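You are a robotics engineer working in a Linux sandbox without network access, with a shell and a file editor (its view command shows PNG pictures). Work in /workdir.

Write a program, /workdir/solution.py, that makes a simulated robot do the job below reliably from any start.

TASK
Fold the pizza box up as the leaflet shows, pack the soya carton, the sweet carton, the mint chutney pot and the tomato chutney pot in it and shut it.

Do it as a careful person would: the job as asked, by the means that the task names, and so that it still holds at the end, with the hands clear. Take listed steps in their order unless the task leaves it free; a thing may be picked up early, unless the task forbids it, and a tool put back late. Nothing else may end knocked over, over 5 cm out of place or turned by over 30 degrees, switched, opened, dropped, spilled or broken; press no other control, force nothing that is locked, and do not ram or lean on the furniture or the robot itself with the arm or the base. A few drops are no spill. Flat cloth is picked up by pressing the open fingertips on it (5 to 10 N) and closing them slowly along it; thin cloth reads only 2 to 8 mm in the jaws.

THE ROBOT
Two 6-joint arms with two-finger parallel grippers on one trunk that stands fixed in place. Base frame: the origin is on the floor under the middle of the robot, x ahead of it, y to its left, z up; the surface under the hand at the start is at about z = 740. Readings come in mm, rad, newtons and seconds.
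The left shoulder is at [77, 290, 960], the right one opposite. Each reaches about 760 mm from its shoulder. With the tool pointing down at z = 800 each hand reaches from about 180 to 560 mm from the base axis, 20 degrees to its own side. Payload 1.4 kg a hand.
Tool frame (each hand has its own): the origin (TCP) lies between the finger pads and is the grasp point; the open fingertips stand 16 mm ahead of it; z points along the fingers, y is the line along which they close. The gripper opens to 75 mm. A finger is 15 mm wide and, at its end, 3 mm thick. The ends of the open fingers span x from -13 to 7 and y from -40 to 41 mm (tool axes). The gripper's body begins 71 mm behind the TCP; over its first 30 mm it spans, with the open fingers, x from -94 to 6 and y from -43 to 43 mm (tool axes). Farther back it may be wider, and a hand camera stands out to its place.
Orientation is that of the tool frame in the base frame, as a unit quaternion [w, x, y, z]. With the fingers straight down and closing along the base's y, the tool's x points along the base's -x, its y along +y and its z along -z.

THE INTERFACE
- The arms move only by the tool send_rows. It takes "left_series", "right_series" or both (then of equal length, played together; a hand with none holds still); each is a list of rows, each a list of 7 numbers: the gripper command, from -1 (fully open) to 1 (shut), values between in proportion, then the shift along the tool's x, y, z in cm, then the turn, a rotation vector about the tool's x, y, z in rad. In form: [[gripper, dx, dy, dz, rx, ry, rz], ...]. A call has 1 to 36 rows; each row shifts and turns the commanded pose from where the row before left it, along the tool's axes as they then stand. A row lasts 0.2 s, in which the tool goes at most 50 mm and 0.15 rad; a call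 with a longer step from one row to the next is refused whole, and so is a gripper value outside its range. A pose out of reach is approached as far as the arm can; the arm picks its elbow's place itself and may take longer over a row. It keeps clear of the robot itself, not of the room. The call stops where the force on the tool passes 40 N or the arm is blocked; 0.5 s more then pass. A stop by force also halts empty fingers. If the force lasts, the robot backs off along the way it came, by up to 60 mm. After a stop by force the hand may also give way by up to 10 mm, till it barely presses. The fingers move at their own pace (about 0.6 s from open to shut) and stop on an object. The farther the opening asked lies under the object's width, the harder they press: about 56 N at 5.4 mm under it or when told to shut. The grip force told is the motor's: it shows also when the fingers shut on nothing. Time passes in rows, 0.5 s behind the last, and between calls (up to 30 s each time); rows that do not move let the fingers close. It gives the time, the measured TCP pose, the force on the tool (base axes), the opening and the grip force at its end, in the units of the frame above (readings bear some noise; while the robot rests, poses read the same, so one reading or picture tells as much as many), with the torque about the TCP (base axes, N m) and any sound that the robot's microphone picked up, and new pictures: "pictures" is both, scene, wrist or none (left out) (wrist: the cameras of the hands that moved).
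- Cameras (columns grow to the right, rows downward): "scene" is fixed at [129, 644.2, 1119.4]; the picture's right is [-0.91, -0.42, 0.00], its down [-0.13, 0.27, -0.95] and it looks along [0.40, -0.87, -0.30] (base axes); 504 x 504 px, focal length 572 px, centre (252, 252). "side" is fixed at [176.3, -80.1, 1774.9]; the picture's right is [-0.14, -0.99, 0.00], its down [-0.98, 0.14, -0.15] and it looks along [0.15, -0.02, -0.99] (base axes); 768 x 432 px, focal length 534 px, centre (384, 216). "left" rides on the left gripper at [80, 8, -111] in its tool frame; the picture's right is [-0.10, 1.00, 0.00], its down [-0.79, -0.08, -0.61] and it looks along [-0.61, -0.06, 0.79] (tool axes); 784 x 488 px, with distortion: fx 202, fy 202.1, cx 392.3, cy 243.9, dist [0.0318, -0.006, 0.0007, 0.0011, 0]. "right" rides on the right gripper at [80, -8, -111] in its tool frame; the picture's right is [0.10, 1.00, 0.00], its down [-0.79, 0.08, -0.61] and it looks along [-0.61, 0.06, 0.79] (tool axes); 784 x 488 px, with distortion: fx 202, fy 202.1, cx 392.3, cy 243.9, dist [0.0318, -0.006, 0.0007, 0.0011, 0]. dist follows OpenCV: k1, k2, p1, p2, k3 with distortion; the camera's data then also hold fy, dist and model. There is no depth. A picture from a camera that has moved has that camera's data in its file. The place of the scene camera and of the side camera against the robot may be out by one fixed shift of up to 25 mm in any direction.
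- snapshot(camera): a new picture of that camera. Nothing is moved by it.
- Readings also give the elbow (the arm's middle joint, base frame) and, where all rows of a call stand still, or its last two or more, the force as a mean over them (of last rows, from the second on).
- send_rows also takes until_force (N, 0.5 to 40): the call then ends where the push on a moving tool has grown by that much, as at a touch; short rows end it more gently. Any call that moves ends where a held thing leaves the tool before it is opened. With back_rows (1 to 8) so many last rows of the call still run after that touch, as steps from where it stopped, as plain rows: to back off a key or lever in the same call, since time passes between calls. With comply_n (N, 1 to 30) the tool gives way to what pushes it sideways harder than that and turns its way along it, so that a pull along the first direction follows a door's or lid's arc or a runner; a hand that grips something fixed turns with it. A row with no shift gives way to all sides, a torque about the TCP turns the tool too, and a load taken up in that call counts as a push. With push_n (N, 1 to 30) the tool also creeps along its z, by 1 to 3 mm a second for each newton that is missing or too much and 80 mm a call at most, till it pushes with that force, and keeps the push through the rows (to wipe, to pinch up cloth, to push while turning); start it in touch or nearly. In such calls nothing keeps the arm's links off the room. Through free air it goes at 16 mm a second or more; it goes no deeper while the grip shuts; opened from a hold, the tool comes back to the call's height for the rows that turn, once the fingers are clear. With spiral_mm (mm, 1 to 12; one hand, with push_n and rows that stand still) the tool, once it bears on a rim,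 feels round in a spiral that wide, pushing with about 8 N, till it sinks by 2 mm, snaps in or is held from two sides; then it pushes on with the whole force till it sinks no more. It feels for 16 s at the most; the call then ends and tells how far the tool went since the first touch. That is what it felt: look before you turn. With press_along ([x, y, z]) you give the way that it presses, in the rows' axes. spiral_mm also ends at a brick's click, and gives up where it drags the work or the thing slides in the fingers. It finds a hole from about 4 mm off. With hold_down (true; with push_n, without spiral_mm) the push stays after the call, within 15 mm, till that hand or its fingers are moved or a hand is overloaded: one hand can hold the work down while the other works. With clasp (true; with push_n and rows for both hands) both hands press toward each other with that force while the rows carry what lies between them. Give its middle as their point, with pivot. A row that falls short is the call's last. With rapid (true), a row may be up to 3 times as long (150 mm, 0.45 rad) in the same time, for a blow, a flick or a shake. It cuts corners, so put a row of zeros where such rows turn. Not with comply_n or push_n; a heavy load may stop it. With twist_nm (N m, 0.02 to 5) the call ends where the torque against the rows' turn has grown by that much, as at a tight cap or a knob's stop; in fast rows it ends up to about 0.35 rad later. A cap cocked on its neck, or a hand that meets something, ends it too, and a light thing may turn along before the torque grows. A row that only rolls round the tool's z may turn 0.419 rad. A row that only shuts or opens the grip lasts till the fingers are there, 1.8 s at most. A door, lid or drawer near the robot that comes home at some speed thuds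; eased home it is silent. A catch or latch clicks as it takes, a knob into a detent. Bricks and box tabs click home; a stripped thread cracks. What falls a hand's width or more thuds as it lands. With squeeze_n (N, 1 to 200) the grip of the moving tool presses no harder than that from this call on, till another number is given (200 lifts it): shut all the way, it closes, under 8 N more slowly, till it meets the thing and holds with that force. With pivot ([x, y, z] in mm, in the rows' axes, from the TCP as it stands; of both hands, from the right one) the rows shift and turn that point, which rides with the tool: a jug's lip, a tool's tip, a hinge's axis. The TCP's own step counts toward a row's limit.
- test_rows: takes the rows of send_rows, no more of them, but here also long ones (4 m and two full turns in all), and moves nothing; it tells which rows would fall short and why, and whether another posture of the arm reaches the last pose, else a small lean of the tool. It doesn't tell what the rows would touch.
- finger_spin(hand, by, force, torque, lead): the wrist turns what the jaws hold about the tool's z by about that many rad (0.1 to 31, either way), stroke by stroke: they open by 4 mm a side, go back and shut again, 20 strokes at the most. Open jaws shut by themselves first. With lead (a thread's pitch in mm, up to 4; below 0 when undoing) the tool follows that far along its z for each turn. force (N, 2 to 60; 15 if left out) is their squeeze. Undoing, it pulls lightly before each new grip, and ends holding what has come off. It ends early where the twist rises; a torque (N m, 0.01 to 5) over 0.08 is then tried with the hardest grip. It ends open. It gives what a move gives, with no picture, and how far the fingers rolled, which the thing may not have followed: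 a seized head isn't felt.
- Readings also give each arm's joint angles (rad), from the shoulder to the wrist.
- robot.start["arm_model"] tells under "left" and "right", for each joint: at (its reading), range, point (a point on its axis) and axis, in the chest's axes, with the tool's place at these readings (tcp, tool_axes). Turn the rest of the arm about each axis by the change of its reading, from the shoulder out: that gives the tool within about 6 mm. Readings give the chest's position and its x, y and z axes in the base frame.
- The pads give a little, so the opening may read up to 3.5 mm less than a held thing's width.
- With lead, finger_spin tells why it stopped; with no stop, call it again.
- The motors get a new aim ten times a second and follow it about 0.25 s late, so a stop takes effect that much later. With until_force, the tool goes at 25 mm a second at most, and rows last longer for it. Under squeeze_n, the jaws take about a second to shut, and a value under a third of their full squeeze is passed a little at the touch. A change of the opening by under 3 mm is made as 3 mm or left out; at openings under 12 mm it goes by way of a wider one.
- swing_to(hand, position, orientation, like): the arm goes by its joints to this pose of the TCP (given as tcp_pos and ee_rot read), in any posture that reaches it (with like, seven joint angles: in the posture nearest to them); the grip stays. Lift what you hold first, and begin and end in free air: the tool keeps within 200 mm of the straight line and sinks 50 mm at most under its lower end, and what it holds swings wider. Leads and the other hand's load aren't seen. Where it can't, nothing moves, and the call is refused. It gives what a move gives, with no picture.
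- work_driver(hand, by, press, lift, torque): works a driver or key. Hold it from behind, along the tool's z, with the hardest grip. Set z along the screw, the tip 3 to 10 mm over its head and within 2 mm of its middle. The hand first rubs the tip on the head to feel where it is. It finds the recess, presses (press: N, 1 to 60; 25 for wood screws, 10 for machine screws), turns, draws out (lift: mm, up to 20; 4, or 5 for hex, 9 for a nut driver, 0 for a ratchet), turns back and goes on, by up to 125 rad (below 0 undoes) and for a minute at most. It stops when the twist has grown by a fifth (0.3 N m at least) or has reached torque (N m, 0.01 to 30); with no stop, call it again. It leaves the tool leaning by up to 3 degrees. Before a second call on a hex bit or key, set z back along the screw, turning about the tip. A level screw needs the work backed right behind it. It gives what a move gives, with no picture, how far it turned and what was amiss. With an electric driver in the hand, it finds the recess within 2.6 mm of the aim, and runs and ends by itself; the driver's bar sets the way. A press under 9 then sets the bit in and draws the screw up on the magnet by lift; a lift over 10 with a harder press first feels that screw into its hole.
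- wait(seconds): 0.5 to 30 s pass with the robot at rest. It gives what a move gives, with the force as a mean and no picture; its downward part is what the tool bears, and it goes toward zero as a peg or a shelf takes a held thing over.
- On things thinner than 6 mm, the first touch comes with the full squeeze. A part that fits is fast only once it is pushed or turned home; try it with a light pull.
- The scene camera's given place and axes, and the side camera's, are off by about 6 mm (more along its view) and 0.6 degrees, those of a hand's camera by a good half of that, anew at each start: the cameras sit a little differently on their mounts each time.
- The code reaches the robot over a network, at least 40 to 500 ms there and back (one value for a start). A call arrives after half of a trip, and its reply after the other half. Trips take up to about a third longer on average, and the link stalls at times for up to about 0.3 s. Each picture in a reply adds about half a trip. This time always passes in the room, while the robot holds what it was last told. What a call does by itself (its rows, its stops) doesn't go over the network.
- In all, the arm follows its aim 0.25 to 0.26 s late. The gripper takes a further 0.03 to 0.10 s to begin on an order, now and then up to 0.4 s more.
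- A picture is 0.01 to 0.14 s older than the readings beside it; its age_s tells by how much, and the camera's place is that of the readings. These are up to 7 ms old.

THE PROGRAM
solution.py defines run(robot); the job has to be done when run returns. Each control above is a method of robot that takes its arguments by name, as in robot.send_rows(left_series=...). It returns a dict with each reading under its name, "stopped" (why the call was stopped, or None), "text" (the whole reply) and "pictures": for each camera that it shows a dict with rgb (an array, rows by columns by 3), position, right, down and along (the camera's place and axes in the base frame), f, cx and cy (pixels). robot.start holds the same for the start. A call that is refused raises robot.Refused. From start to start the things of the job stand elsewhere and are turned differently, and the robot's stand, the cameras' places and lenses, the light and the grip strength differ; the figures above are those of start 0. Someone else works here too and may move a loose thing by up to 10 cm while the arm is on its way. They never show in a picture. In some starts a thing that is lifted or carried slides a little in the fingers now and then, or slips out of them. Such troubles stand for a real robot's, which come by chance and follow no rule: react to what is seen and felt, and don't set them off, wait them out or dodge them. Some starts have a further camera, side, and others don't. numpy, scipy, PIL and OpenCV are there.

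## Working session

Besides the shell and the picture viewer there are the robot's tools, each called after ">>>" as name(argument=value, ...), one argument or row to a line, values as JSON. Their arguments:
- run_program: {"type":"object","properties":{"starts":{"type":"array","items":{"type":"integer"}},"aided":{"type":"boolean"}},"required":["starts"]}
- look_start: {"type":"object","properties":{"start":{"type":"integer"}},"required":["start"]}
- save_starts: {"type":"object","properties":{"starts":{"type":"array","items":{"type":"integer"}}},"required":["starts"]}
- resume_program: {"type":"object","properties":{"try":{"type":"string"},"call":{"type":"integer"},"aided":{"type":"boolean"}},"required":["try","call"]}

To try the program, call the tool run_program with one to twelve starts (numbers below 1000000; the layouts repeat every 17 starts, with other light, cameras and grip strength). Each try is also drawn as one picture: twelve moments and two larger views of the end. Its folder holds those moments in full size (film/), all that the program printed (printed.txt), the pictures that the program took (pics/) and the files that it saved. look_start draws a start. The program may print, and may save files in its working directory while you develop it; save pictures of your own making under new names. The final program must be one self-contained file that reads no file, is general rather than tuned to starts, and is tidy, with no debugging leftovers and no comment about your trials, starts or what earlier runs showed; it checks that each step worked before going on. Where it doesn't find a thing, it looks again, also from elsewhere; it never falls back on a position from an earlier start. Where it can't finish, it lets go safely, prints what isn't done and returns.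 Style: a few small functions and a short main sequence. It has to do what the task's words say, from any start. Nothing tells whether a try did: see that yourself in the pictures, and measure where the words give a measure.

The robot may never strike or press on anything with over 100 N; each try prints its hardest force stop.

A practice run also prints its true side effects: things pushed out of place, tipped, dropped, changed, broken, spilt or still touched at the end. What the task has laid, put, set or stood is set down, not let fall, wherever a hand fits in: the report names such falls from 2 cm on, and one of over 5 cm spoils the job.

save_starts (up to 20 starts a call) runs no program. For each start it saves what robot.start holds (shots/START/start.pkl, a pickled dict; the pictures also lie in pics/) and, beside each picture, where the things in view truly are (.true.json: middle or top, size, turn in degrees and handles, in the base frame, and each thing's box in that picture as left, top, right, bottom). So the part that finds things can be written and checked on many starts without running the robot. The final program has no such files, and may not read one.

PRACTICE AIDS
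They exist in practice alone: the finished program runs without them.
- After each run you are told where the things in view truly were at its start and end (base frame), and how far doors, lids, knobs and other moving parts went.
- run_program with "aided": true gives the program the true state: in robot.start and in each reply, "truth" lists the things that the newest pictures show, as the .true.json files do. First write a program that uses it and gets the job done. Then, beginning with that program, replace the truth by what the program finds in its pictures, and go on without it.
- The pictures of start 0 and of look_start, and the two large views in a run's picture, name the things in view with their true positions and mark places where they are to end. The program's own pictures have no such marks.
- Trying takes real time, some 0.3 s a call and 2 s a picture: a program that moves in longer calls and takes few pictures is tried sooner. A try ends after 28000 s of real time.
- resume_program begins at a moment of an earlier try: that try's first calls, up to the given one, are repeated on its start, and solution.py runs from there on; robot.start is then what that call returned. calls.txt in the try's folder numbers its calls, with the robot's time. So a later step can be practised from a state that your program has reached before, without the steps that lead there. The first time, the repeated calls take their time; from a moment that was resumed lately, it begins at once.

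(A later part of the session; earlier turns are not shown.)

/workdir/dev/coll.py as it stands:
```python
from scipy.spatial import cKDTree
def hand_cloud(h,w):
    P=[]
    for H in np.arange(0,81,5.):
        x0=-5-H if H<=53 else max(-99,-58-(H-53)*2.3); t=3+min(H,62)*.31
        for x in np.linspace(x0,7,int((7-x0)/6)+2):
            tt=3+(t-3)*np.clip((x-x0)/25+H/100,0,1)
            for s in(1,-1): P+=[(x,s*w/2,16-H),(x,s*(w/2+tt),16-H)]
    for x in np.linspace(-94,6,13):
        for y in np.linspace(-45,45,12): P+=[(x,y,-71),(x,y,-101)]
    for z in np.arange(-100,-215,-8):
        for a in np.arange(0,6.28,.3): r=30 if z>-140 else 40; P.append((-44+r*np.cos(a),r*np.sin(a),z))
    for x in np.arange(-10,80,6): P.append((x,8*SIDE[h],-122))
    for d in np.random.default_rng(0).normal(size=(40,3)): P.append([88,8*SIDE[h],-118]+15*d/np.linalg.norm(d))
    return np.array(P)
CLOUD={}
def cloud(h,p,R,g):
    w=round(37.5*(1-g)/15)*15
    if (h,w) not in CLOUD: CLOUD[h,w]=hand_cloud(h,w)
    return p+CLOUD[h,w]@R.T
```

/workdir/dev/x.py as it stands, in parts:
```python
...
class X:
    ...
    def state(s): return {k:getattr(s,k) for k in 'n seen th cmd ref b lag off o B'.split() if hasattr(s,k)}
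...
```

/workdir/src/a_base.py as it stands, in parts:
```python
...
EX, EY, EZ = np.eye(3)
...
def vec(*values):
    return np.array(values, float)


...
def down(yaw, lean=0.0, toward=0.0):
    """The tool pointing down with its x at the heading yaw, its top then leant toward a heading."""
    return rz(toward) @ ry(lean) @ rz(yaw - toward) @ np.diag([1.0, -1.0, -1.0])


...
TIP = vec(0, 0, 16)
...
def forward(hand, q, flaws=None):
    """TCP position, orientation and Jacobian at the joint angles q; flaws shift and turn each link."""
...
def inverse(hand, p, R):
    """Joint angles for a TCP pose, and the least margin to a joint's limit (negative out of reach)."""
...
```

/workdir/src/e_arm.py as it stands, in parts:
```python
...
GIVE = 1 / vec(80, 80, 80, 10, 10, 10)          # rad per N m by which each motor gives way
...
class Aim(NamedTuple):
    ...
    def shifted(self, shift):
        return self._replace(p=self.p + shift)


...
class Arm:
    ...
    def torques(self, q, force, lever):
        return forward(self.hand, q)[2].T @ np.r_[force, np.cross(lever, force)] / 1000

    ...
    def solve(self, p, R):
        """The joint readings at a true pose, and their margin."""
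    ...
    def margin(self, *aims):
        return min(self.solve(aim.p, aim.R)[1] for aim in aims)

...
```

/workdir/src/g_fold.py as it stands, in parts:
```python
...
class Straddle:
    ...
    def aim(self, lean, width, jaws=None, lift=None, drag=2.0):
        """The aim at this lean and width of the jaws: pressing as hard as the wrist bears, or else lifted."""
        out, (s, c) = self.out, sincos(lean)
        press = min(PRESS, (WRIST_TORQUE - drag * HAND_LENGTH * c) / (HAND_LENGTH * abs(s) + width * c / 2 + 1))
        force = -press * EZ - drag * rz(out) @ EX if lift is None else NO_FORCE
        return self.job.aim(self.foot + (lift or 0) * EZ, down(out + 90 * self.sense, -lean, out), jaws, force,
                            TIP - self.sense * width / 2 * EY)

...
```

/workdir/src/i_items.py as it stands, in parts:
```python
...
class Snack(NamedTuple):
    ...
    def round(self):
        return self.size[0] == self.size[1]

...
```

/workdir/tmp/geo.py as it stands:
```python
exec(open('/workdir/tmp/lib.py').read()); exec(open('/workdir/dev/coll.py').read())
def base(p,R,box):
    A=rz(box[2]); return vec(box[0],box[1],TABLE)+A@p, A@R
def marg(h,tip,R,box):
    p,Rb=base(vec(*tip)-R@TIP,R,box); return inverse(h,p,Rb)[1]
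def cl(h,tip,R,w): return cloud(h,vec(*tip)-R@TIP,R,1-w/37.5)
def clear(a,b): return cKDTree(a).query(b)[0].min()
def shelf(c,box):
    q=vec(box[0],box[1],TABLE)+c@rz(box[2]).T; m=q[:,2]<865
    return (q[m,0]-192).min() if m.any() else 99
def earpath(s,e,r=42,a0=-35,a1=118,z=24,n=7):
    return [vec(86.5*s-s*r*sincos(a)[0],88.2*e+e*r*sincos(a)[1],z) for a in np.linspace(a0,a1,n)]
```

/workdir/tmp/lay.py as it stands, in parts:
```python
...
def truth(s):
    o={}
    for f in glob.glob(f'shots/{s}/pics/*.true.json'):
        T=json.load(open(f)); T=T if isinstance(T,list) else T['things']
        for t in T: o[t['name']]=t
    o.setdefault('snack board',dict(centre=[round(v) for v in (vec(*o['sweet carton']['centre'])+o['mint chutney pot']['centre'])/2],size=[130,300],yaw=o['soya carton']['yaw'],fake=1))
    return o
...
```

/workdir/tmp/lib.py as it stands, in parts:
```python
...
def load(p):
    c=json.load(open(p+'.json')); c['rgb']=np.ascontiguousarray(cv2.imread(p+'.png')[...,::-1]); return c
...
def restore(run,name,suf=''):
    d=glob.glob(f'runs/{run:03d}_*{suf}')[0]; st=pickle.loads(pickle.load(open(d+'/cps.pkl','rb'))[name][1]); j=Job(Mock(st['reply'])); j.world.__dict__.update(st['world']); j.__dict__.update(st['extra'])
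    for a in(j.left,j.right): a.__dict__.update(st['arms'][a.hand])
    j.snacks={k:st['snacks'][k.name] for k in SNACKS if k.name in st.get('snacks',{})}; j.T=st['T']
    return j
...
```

View /workdir/start0/pics/000_scene.png

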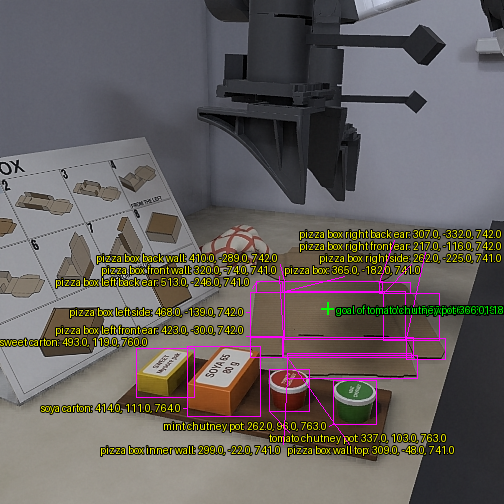

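```bash
cd /workdir && for r in 73 74 75; do for d in runs/0${r}_*; do echo $d; grep -v '^\s*$' $d/printed.txt | grep -E 'look|stopped|===|EXC' | sed -E 's/^([0-9]+) look [0-9]+ \[[^]]*\]/\1/; s/(side.|inner):([0-9]+)/v\2/; s/box\(([0-9]+),(-?[0-9]+),[^)]*\)/@\1/; s/ +/ /g; s/## stopped [0-9]+ (.{18}).*/!\1/; s/side//' | cut -c1-50 | tr '\n' '|' | cut -c1-1100; echo; done; done; W=100 ./prs 65 | tail -40 | cut -c1-90; cat tmp/lib.py tmp/dry.py; nproc
```

```text
runs/073_start6
17 |27 |39 |48 @403|

runs/074_start12
20 |27 |36 |51 === 0 find the blank and the snacks t=131 |52 |65 v19 -=18|84 v30 |98 v35 |113 v44 |120 |138 v78 |151 v82 |165 v16 +=16 @382|178 v27 +=26|192 v36 +=34|202 v53 +=52|219 v73 +=73|235 v80 +=80 fe+=-2 be+=-2 @380|248 v82 +=83 fe+=-5 be+=-5|248 === 1 raise the s t=496 |256 @380|294 back ear+:87 back ear-:89 be+=92 be-=82 fe-=-3|306 @379|344 front ear+:87 front ear-:93 fe+=79 w+=1 fe-=92|344 === 2 turn the ears in t=693 |357 @389|377 v2 @389|393 v7 inner=5 @390|420 front:40 top:5 v7 +=80 front=42 top=3 inner=8|420 === 3 raise the front wall t=819 |EXC Stopped('the right hand fell short') ['experim|

runs/074_start13
25 === 0 find the blank and the snacks t=84 @392|26 |41 v8 -=8 @388|57 v19 -=14 @369|67 |80 v27 -=24 @373|96 v29 -=27 @351|106 |113 |126 v40 |136 |146 |156 |166 |176 |186 |196 |206 |216 |226 |236 |246 |EXC Stuck('the box does not slide') ['experiment:1|

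runs/074_start5
20 |30 |40 |48 @359|57 |65 |72 |82 |88 @356|98 |107 |113 |EXC Stuck('the box does not slide') ['experiment:1|

runs/075_start0
16 |26 |41 === 0 find the blank and the snacks t=113 |42 |59 v7 -=5 @383|75 v7 |92 v9 -=8 @381|107 v20 -=19 @375|121 v33 -=32|136 v71 -=71 fe-=-1 be-=-1|153 v79 -=79 @372|169 v81 -=81 @362|184 v82 @349|200 v82 @333|208 @374|221 v12 +=10|238 v24 +=21 @385|253 v34 +=32 @392|269 v70 +=70|284 v80 +=80 @389|301 v84 +=83 fe+=-4 be+=-4 @387|301 === 1 raise the s t=563 |308 @375|350 back ear+:87 back ear-:90 be+=74 be-=92 @359|362 -=82 @362|379 @368|411 front ear+:88 front ear-:84 fe+=92 fe-=80 @361|411 === 2 turn the ears in t=786 |423 @380|438 @378|452 |466 @382|481 v1 @382|493 @380|506 @382| !row 6 (right hand)|EXC Stopped('the right hand stopped in row 6 (righ|

runs/075_start12
20 |30 |36 |44 |60 === 0 find the blank and the snacks t=151 |61 |79 v17 -=15 @386|92 v25 -=22 @370|106 v33 -=30 @356|119 v37 -=37 @335|138 v71 be-=-1 -=71 fe-=-1| !row 1 (right hand)|157 v81 be-=-2 -=81 fe-=-2 @330|177 v84 be-=-4 -=84 fe-=-4 @309|196 @372|208 @381|228 v14 +=13|245 v31 +=28|263 v39 +=37 @383|287 v70 +=70 fe+=-1 be+=-1 @380|308 v80 +=79 fe+=0 be+=0 @376|326 v83 +=84 fe+=-6 be+=-6 @374|326 === 1 raise the s t=564 |339 @377|394 back ear+:88 back ear-:85 be+=93 be-=78 @381|448 front ear+:86 front ear-:93 fe+=78 fe-=92 @372|448 === 2 turn the ears in t=771 |467 @382|486 @384|505 |526 v1 top=1 @383|545 @383|564 @381|579 @379|593 |608 |627 |646 |665 | !row 6 (right hand)|EXC Stopped('the right hand stopped in row 6 (righ|

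runs/075_start13
25 === 0 find the blank and the snacks t=86 @392|26 | !row 3 (right hand)|42 v5 -=4 @390|60 v8 -=6|75 v6 @384|91 v15 -=12 @382|106 v17 -=13 @368|120 v34 -=32|133 v70 -=71|151 v78 -=78 @364|168 v83 fe-=-2 -=84 be-=-3 @361|175 @384|188 v19 +=16 @382|204 v27 +=24 @393|216 v34 +=32 side-=83 @401|235 v71 fe+=-1 +=70 be+=-1|250 v80 fe+=0 +=80 be+=0 @397|267 v84 fe+=-4 +=83 be+=-4|267 === 1 raise the s t=550 |274 -=84 @387|312 back ear+:86 back ear-:89 be+=81 be-=92 @377|350 front ear+:88 front ear-:87 fe+=90 fe-=87 @371|350 === 2 turn the ears in t=745 |361 @392| !row 6 (right hand)|EXC Stopped('the right hand stopped in row 6 (righ|

runs/075_start5
16 |25 |40 === 0 find the blank and the snacks t=117 |41 |57 v17 -=16|74 v18 -=17 @370| !row 5 (right hand)|92 v25 -=23 @359|109 v34 -=29 @333|123 v39 -=34 @299|135 v75 fe-=-1 -=72 be-=-1 @280|153 v82 -=79 @262|172 v78 |181 @388|196 v88 fe-=-7 -=85 be-=-7|212 v17 +=16|225 v24 +=23 @401| !row 4 (right hand)|238 v30 +=30 side-=84 @411|258 v70 +=69 @414| !row 1 (right hand)|EXC Stuck('the right hand cannot reach [ 344. -187|

runs/075_start8
19 be-=1|26 |36 |51 === 0 find the blank and the snacks t=139 |52 |67 v13 -=13 @383| !row 5 (right hand)|81 v14 -=15 @370|96 v25 -=23 @338|113 v32 -=31 @312|132 v66 -=64 @285|153 v69 -=68 @259|174 v69 |184 |194 |204 |214 |224 |234 |244 |254 |264 |274 |284 |294 be+=-1|EXC Stuck('the box does not slide') ['experiment:1|

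488 first [ 6.2  1.1 -0.6] [63.5  0.8 16.3] w 59.7 5 F 25  w+=46
491 look 104 [347.5 -92.1 178.7] wing+:1  w+=19
501 close [ 2.1  4.2 -0.8] [66.8  3.6 -3.3] w 64.8 6 F 24  w+=20 box(352,-92,1,179,0)
503 first [ 5.3  3.5 -0.6] [62.1  2.9 15.9] w 59.1 0 F 25  w+=51
506 look 107 [346.5 -92.6 178.1] wing+:21  w+=22
515 close [-2.7  3.6 -0.7] [67.5  3.3 -3.1] w 70.2 9 F 19  w+=19
516 lean [9.9 4.8 1.3] [41.4  4.4 19.2] w 36.2 5 F 19  w+=56 box(358,-88,1,183,0)
517 close [10.3  4.1  1.9] [40.3  4.  20.7] w 35.4 10 F 24  w+=58
520 look 99 [350.7 -88.5 182. ] wing+:43  w+=35
528 close [ 0.3 -1.1 -0.8] [38.1 -1.5 -1.9] w 37.8 11 F 24  w+=88
529 lean [ 3.4 -0.5  1.1] [24.1 -0.6 13.2] w 24.0 0 F 25  w+=141
530 close [ 2.9 -0.4  1. ] [23.5 -0.4 13.3] w 24.0 0 F 23 
533 look 102 [350.8 -89.4 181.9] wing+:77  w+=76
541 close [ 0.3  0.6 -0.4] [56.5  0.3 -1.6] w 56.2 10 F 23  w+=95 box(356,-88,1,183,0)
542 lean [3.5 0.5 1.1] [31.9  0.2 16.7] w 32.4 0 F 21  w+=149
543 close [3.4 0.5 0.8] [31.1  0.2 16.9] w 32.1 0 F 24 
546 look 105 [350.2 -89.  181.7] wing+:84  w+=82
547 look 180 [346.2 -91.9 182.3] 
560 close [11.3  5.2  0.1] [73.7  5.3 -2.1] w 62.4 11 F 25  box(356,-95,1,183,0)
562 first [11.5  5.7  0.9] [67.8  5.6 18.8] w 59.1 12 F 22  flap=30
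565 look 194 [346.1 -96.3 182.2] flap:-4  flap=10 box(356,-93,1,183,0)
580 close [10.3  1.5  0.4] [72.8  1.4 -1.7] w 62.6 7 F 25  box(356,-99,1,183,0)
582 first [10.1  3.4  1. ] [66.   3.3 18.7] w 58.6 8 F 23  flap=40
585 look 189 [ 346.2 -101.2  182.3] flap:-4  flap=15
596 close [6.5 4.3 0.6] [77.   4.1 -1.6] w 70.5 6 F 24 
598 first [6.4 4.  0.4] [67.   3.7 18.3] w 63.2 0 F 24  flap=17 box(356,-102,1,183,0)
601 look 183 [ 345.9 -105.5  182.4] flap:-4 
614 close [9.2 2.3 0.4] [72.   2.2 -1.7] w 62.9 10 F 24  box(357,-108,1,183,0)
616 first [9.9 4.3 1.1] [63.9  4.1 17.4] w 56.4 0 F 22  flap=47
619 look 186 [ 346.7 -109.6  182.4] flap:33  flap=19 box(357,-106,1,183,0)
627 close [0.3 6.9 0.7] [72.7  7.3 -0.6] w 72.4 11 F 24  flap=15
628 lean [3.1 7.5 1.2] [50.7  7.  28.4] w 54.8 4 F 19  be+=87 flap=71 box(357,-104,1,183,0
631 close [10.5  9.   1. ] [43.7  8.1 21.2] w 38.9 6 F 22  flap=54 be-=89 box(356,-87,1,18
634 look 181 [345.8 -89.1 182.3] flap:41  flap=34 box(356,-85,1,183,0)
645 close [ 0.3 -2.   0.7] [37.8 -2.4 -0.8] w 37.5 10 F 22  flap=88
646 lean [-0.1 -2.1  0.5] [20.5 -2.1 11.8] w 23.5 0 F 25  flap=143
647 close [-0.  -2.   0.4] [20.2 -2.  11.8] w 23.2 0 F 27 
650 look 172 [345.6 -89.9 182.4] flap:83  flap=78
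651 look 316 [346.5 -89.5 182. ] 
651 end t=1225 
import glob,json,pickle,time,sys,os
os.chdir('/workdir')
for f in sorted(glob.glob('/workdir/src/[a-z]_*.py')): exec(compile(open(f).read(),f,'exec'))
np.set_printoptions(precision=1,suppress=True,linewidth=170)
def load(p):
    c=json.load(open(p+'.json')); c['rgb']=np.ascontiguousarray(cv2.imread(p+'.png')[...,::-1]); return c
def draw(W,pic,pose=None):
    im=np.ascontiguousarray(pic['rgb'][...,::-1]); pose=pose or W.camera_at_box(pic,W.state)
    for u in project(pic,pose,silhouette(W.angles,pose[0])[2]):
        if np.isfinite(u).all(): cv2.circle(im,tuple((u*8).round().astype(int)),5,(255,0,0),-1,cv2.LINE_AA,3)
    return im
def D(*a,**k): pass
def check_hands(*a): pass
class Mock:
    def __init__(s,r): s.start=r
def restore(run,name,suf=''):
    d=glob.glob(f'runs/{run:03d}_*{suf}')[0]; st=pickle.loads(pickle.load(open(d+'/cps.pkl','rb'))[name][1]); j=Job(Mock(st['reply'])); j.world.__dict__.update(st['world']); j.__dict__.update(st['extra'])
    for a in(j.left,j.right): a.__dict__.update(st['arms'][a.hand])
    j.snacks={k:st['snacks'][k.name] for k in SNACKS if k.name in st.get('snacks',{})}; j.T=st['T']
    return j
NEW=set()
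def true_item(s): return ''
exec(open('/workdir/tmp/lay.py').read().split("if __name__")[0])
import inspect,traceback
class Dry:
    Refused=KeyError
    def __init__(s,n):
        s.start=pickle.load(open(f'shots/{n}/start.pkl','rb')); s.r={k:v for k,v in s.start.items()}; s.n=0; s.t=0
    def put(s,h,p,R): s.r[h+'_tcp_pos']=list(p); s.r[h+'_ee_rot']=list(np.roll(Rotation.from_matrix(R).as_quat(),1))
    def swing_to(s,hand,position,orientation,like): s.r[hand+'_tcp_pos']=position; s.r[hand+'_ee_rot']=orientation; return dict(s.r)
    def snapshot(s,camera): return s.r
    def wait(s,seconds): return dict(s.r)
    def send_rows(s,**k):
        s.n+=1; fr={}; f=sys._getframe()
        while f: fr[f.f_code.co_name]=f; f=f.f_back
        json.dumps(k); s.r['heard']='click' if 'press_tabs' in fr else None
        for h in SIDE:
            if h+'_series' in k:
                a=getattr(J,h); s.t+=.7+.2*len(k[h+'_series']); s.put(h,*forward(h,a.meant+FLEX*a.torques(a.meant,a.force,forward(h,a.meant)[1]@a.at))[:2]); w=(1-k[h+'_series'][-1][0])*37.5
                thing=8.6 if 'lock_front' in fr else fr['pack_snack'].f_locals['snack'].size[1]-1 if 'pack_snack' in fr else 66 if 'lift_edge' in fr else 3
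                s.r[h+'_force']=list(-a.force); s.r[h+'_gripper_width']=max(w,thing); s.r[h+'_grip_force']=10*(w<thing)
        return dict(s.r)
def survey(arm,turns):
    if not arm.world.state[0]: b=T['pizza box']; arm.world.state[:3]=*b['centre'][:2],b['yaw']%360
World.search=World.read_creases=lambda *a:None
def see(s,*a):
    s.angles=np.where(s.doubts>=20,np.where(s.angles>50,86,s.angles),s.angles); s.doubts[:]=1; return True
World.see=see
def spot(snack,pic,cam,around,r):
    t=T[snack.name]; return vec(*t['centre'][:2],t['foot_top_z'][1],t['yaw']%180) if r>100 else vec(*around[:3],J.world.state[2]+snack.place[2])
fit_top=lambda s,p,c,f:f
def D(tag,*a,**k):
    if tag=='shove': J.nxt=a[-1]
    if tag=='shoved': J.world.state[:3]=J.nxt
if os.path.exists('tmp/dry_more.py'): exec(open('tmp/dry_more.py').read())
for n in map(int,sys.argv[1:]):
    T=truth(n); R=Dry(n); J=Job(R)
    try:
        for what,step in STEPS: step(J); print(R.n,round(R.t),end=' | ')
    except Exception as e: print('EXC',repr(e),[f'{f.name}:{f.lineno}' for f in traceback.extract_tb(e.__traceback__)][1:])
    print(n)
2
```

```bash
cd /workdir && cat tmp/ed.py && cat > tmp/r1.py <<'E'
exec(open('/workdir/tmp/lib.py').read()); exec(open('dev/coll.py').read())
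j=restore(75,'s0','start13'); W=j.world
for by in(-100,-85):
  W.state[:3]=365,by,182
  for X in(-20,20):
    for Y in(160,175,190,205):
        o=[]
        for lean in(35,40,45,50):
            best=[]
            for tw in (-90,-75,-65):
              for dy in (0,):
                R=down(tw+90+dy,lean,tw); a=j.aim((X,Y,3),R,0); m=j.left.margin(a,a.shifted(70*EZ))
                P=(cloud('left',a.p,a.R,1)-W.origin)@W.axes; over=P[(P[:,1]<92)&(P[:,1]>-92)&(abs(P[:,0])<90)]
                q=j.left.solve(a.p,a.R)[0]; t=j.left.torques(q,-16*EZ,a.R@TIP); qc=q+GIVE*t
                best.append((round(m,2),round(inverse('left',*forward('left',qc)[:2])[1],2),tw,int(over[:,2].min()),round(abs(t[3]),1),round(abs(t[1]),1)))
            o.append(' '.join(map(str,max(best))))
        print(by,X,Y,' | '.join(o))
E
python3 tmp/r1.py
```

```text
import os; os.chdir('/workdir')
def sub(p,*pairs):
    s=open(p).read()
    for a,b in zip(pairs[::2],pairs[1::2]):
        assert a in s,(p,a); s=s.replace(a,b)
    open(p,'w').write(s)
def between(p,a,b,new):
    s=open(p).read(); i=s.index(a); k=s.index(b,i) if b else len(s); open(p,'w').write(s[:i]+new+s[k:])
-100 -20 160 0.15 0.22 -65 39 2.3 10.1 | 0.27 0.34 -65 35 2.5 10.1 | 0.39 0.45 -65 27 2.8 10.1 | 0.48 0.55 -65 22 3.0 10.1
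-100 -20 175 0.07 0.13 -65 47 2.3 10.3 | 0.19 0.26 -65 38 2.5 10.3 | 0.31 0.37 -65 32 2.8 10.3 | 0.4 0.46 -65 24 3.0 10.3
-100 -20 190 -0.06 0.03 -65 48 2.3 10.5 | 0.11 0.17 -65 40 2.6 10.5 | 0.23 0.28 -65 32 2.8 10.5 | 0.31 0.38 -65 24 3.1 10.5
-100 -20 205 -0.09 0.0 -65 48 2.3 10.6 | 0.03 0.07 -65 40 2.6 10.7 | 0.14 0.19 -65 32 2.8 10.7 | 0.23 0.29 -65 24 3.1 10.7
-100 20 160 0.29 0.37 -65 39 2.3 9.8 | 0.41 0.49 -65 35 2.6 9.8 | 0.52 0.57 -65 27 2.8 9.8 | 0.53 0.6 -75 24 2.8 9.8
-100 20 175 0.2 0.28 -65 47 2.3 10.0 | 0.33 0.4 -65 38 2.6 10.0 | 0.45 0.51 -65 32 2.9 10.0 | 0.5 0.56 -65 24 3.1 10.0
-100 20 190 0.12 0.19 -65 48 2.3 10.2 | 0.24 0.31 -65 40 2.6 10.3 | 0.36 0.42 -65 32 2.9 10.3 | 0.45 0.52 -65 24 3.1 10.3
-100 20 205 0.04 0.09 -65 48 2.3 10.5 | 0.16 0.22 -65 40 2.6 10.5 | 0.27 0.33 -65 32 2.9 10.5 | 0.36 0.43 -65 24 3.1 10.5
-85 -20 160 0.23 0.31 -65 39 2.2 9.9 | 0.35 0.43 -65 35 2.5 9.9 | 0.47 0.54 -65 27 2.8 9.9 | 0.55 0.62 -65 22 3.0 9.9
-85 -20 175 0.15 0.22 -65 47 2.3 10.1 | 0.27 0.34 -65 38 2.5 10.1 | 0.39 0.45 -65 32 2.8 10.1 | 0.47 0.54 -65 24 3.0 10.1
-85 -20 190 0.07 0.13 -65 48 2.3 10.3 | 0.19 0.25 -65 40 2.5 10.3 | 0.31 0.37 -65 32 2.8 10.3 | 0.39 0.46 -65 24 3.0 10.3
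-85 -20 205 -0.06 0.03 -65 48 2.3 10.5 | 0.11 0.16 -65 40 2.6 10.5 | 0.22 0.28 -65 32 2.8 10.5 | 0.31 0.37 -65 24 3.1 10.5
-85 20 160 0.37 0.46 -65 39 2.3 9.6 | 0.5 0.58 -65 35 2.6 9.6 | 0.53 0.58 -65 27 2.8 9.6 | 0.61 0.68 -75 24 2.8 9.6
-85 20 175 0.29 0.37 -65 47 2.3 9.8 | 0.41 0.49 -65 38 2.6 9.8 | 0.52 0.57 -65 32 2.8 9.8 | 0.53 0.6 -75 24 2.8 9.8
-85 20 190 0.2 0.28 -65 48 2.3 10.0 | 0.33 0.4 -65 40 2.6 10.0 | 0.44 0.51 -65 32 2.9 10.0 | 0.5 0.56 -65 24 3.1 10.0
-85 20 205 0.12 0.19 -65 48 2.3 10.2 | 0.24 0.31 -65 40 2.6 10.3 | 0.36 0.42 -65 32 2.9 10.3 | 0.45 0.52 -65 24 3.1 10.3
```

```bash
cd /workdir && ls runs/075_start8 runs/075_start8/film | head -30; grep -v '^\s*$' runs/075_start8/printed.txt | head -12 | cut -c1-120; cat > tmp/a.py <<'E'
exec(open('/workdir/tmp/lib.py').read())
L=pickle.load(open('runs/075_start8/log.pkl','rb')); last=None
for e in L:
    for t in e['r'].get('truth') or []:
        if 'towel' in t['name']:
            c=vec(*t['centre'])
            if last is None or abs(c-last).max()>2: print(e['n'],e['fn'],{k:t[k] for k in t if k not in('name',)}); last=c
E
python3 tmp/a.py | cut -c1-220; cat tmp/top.py
```

```text
runs/075_start8:
calls.txt
cps.pkl
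film
film.png
log.pkl
pics
printed.txt
solution.py

runs/075_start8/film:
00_0s.png
01_24s.png
02_55s.png
03_95s.png
04_120s.png
05_153s.png
06_192s.png
07_238s.png
08_298s.png
09_420s.png
10_517s.png
11_613s.png
10 shove [-106.  153.] -122.2 140 [ 381.2 -100.1  198.2]  box(426,-42,1,225,0)
16 shoved [ 0.5 -2.   0.5]  lid=1 box(377,-131,1,215,0)
19 look 203 [ 373.7 -137.4  212.1]  be-=1
19 shove [-106.  153.] -107.9 130 [ 381.7 -194.8  186.7] 
23 shoved [-2.2 -0.9 -1. ]  box(376,-206,1,197,0)
26 look 128 [ 365.7 -216.   194.7] 
26 shove [106. 153.] 99.7 50 [ 380.  -176.8  187.1] 
33 shoved [-3.6  7.1 -1. ]  box(381,-158,1,191,0)
36 look 192 [ 375.3 -164.2  188.5] 
51 === 0 find the blank and the snacks t=139 
52 look 162 [ 373.5 -166.7  188.4] 
67 look 103 [ 377.4 -166.6  188.8] side-:13  side-=13 box(383,-156,1,191,0)
11 ['travel', 'shove_blank', 'place_box'] {'centre': [751.0, -218.0, 762.0], 'corners': [[670.0, -242.0, 756.0], [811.0, -322.0, 741.0], [779.0, -80.0, 743.0], [718.0, -107.0, 742.0]], 'top_z': 807.0, 'own_corners': [[80
16 ['shove_blank', 'place_box', 'find_things'] {'centre': [670.0, -345.0, 762.0], 'corners': [[583.0, -371.0, 758.0], [742.0, -434.0, 741.0], [704.0, -214.0, 741.0], [680.0, -208.0, 741.0]], 'top_z': 804.0, 'own_corners'
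23 ['shove_blank', 'place_box', 'find_things'] {'centre': [594.0, -488.0, 761.0], 'corners': [[506.0, -494.0, 759.0], [645.0, -590.0, 741.0], [663.0, -398.0, 742.0], [647.0, -348.0, 741.0]], 'top_z': 800.0, 'own_corners'
41 ['travel', 'picture', 'survey'] {'centre': [569.0, -475.0, 761.0], 'corners': [[479.0, -458.0, 759.0], [588.0, -591.0, 741.0], [658.0, -408.0, 742.0], [656.0, -355.0, 741.0]], 'top_z': 799.0, 'own_corners': [[627.0, -
193 ['unpin', 'shove_blank', 'place_box'] {'centre': [524.0, -476.0, 761.0], 'corners': [[428.0, -476.0, 760.0], [560.0, -586.0, 741.0], [598.0, -392.0, 742.0], [585.0, -341.0, 741.0]], 'top_z': 799.0, 'own_corners': [[5
exec(open('/workdir/tmp/lay.py').read().split("if __name__")[0])
ims=[]
for s in range(17):
    st=pickle.load(open(f'shots/{s}/start.pkl','rb')); W=World()
    g=table_grid(100,900,-750,550,4.,TABLE); acc=np.zeros(g.shape,np.float32); bw=np.zeros(g.shape[:2])
    for c,p in st['pictures'].items():
        pic=labelled(p,c,st); cam=W.camera(pic); col=colours_at(pic,project(pic,cam,g)); d=g-cam[0]; r=np.linalg.norm(d,axis=2)
        w=(col.sum(2)>0)*(-d[...,2]/r)*pic['f']**2/r**2*(0.02+(col.mean(2)>70)); m=w>bw; acc[m]=col[m]; bw[m]=w[m]
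    im=np.ascontiguousarray(acc.transpose(1,0,2)[::-1,::-1,::-1].astype(np.uint8)); cv2.putText(im,str(s),(5,20),0,.7,(0,0,255),2); ims.append(im)
ims+=[ims[0]*0]*3
cv2.imwrite('tmp/a.png',np.vstack([np.hstack(ims[i:i+4]) for i in range(0,20,4)]))
```

```bash
cd /workdir && cat tmp/lay.py | head -20; python3 tmp/top.py; cat > tmp/b.py <<'E'
exec(open('/workdir/tmp/lay.py').read().split("if __name__")[0])
for s in range(17):
    T=truth(s); print(s,[(n[:9],*np.round(t['centre'][:2]).astype(int).tolist()) for n,t in T.items() if not n.startswith('pizza') and 'chutney' not in n and 'carton' not in n and 'centre' in t and 'board' not in n])
E
python3 tmp/b.py
```

```text
exec(open('/workdir/tmp/geo.py').read())
def truth(s):
    o={}
    for f in glob.glob(f'shots/{s}/pics/*.true.json'):
        T=json.load(open(f)); T=T if isinstance(T,list) else T['things']
        for t in T: o[t['name']]=t
    o.setdefault('snack board',dict(centre=[round(v) for v in (vec(*o['sweet carton']['centre'])+o['mint chutney pot']['centre'])/2],size=[130,300],yaw=o['soya carton']['yaw'],fake=1))
    return o
def rect(t):
    a,b=t['size'][0]/2,t['size'][1]/2; P=edge_samples(vec((a,b),(-a,b),(-a,-b),(a,-b)),3)[0]
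    return (P@rz(t['yaw']).T)[:,:2]+t['centre'][:2]
ITEMS=['soya carton','sweet carton','mint chutney pot','tomato chutney pot']
if __name__=='__main__':
  for s in range(17):
    T=truth(s); B=rect(T['snack board']); I=np.vstack([rect(T[n]) for n in ITEMS if n in T]); b=T['pizza box']; s0=vec(*b['centre'][:2],b['yaw']%360)
    g=vec(385,-190,184); d=[cKDTree(B).query((EDGE_POINT@rz(p[2]).T)[:,:2]+p[:2])[0].min() for p in np.linspace(s0,g,12)]
    m=lambda P:P[(P[:,0]>250)&(P[:,0]<500),1].min()
    print(s,'' if 'fake' in T['snack board'] else 'B',s0,T['snack board']['centre'][:2],T['snack board']['yaw'],'board ymin %.0f items %.0f  gap start %.0f min %.0f end %.0f'%(m(B),m(I),d[0],min(d),d[-1]),[n for n in T if 'pizza' not in n and n not in ITEMS+['snack board']], [tuple(int(v) for v in T[n]['centre'][:2]) for n in (ITEMS[1],ITEMS[2])])
0 []
1 []
2 []
3 []
4 []
5 []
6 []
7 []
8 []
9 [('towel', 306, -610)]
10 []
11 []
12 []
13 []
14 []
15 []
16 []
```

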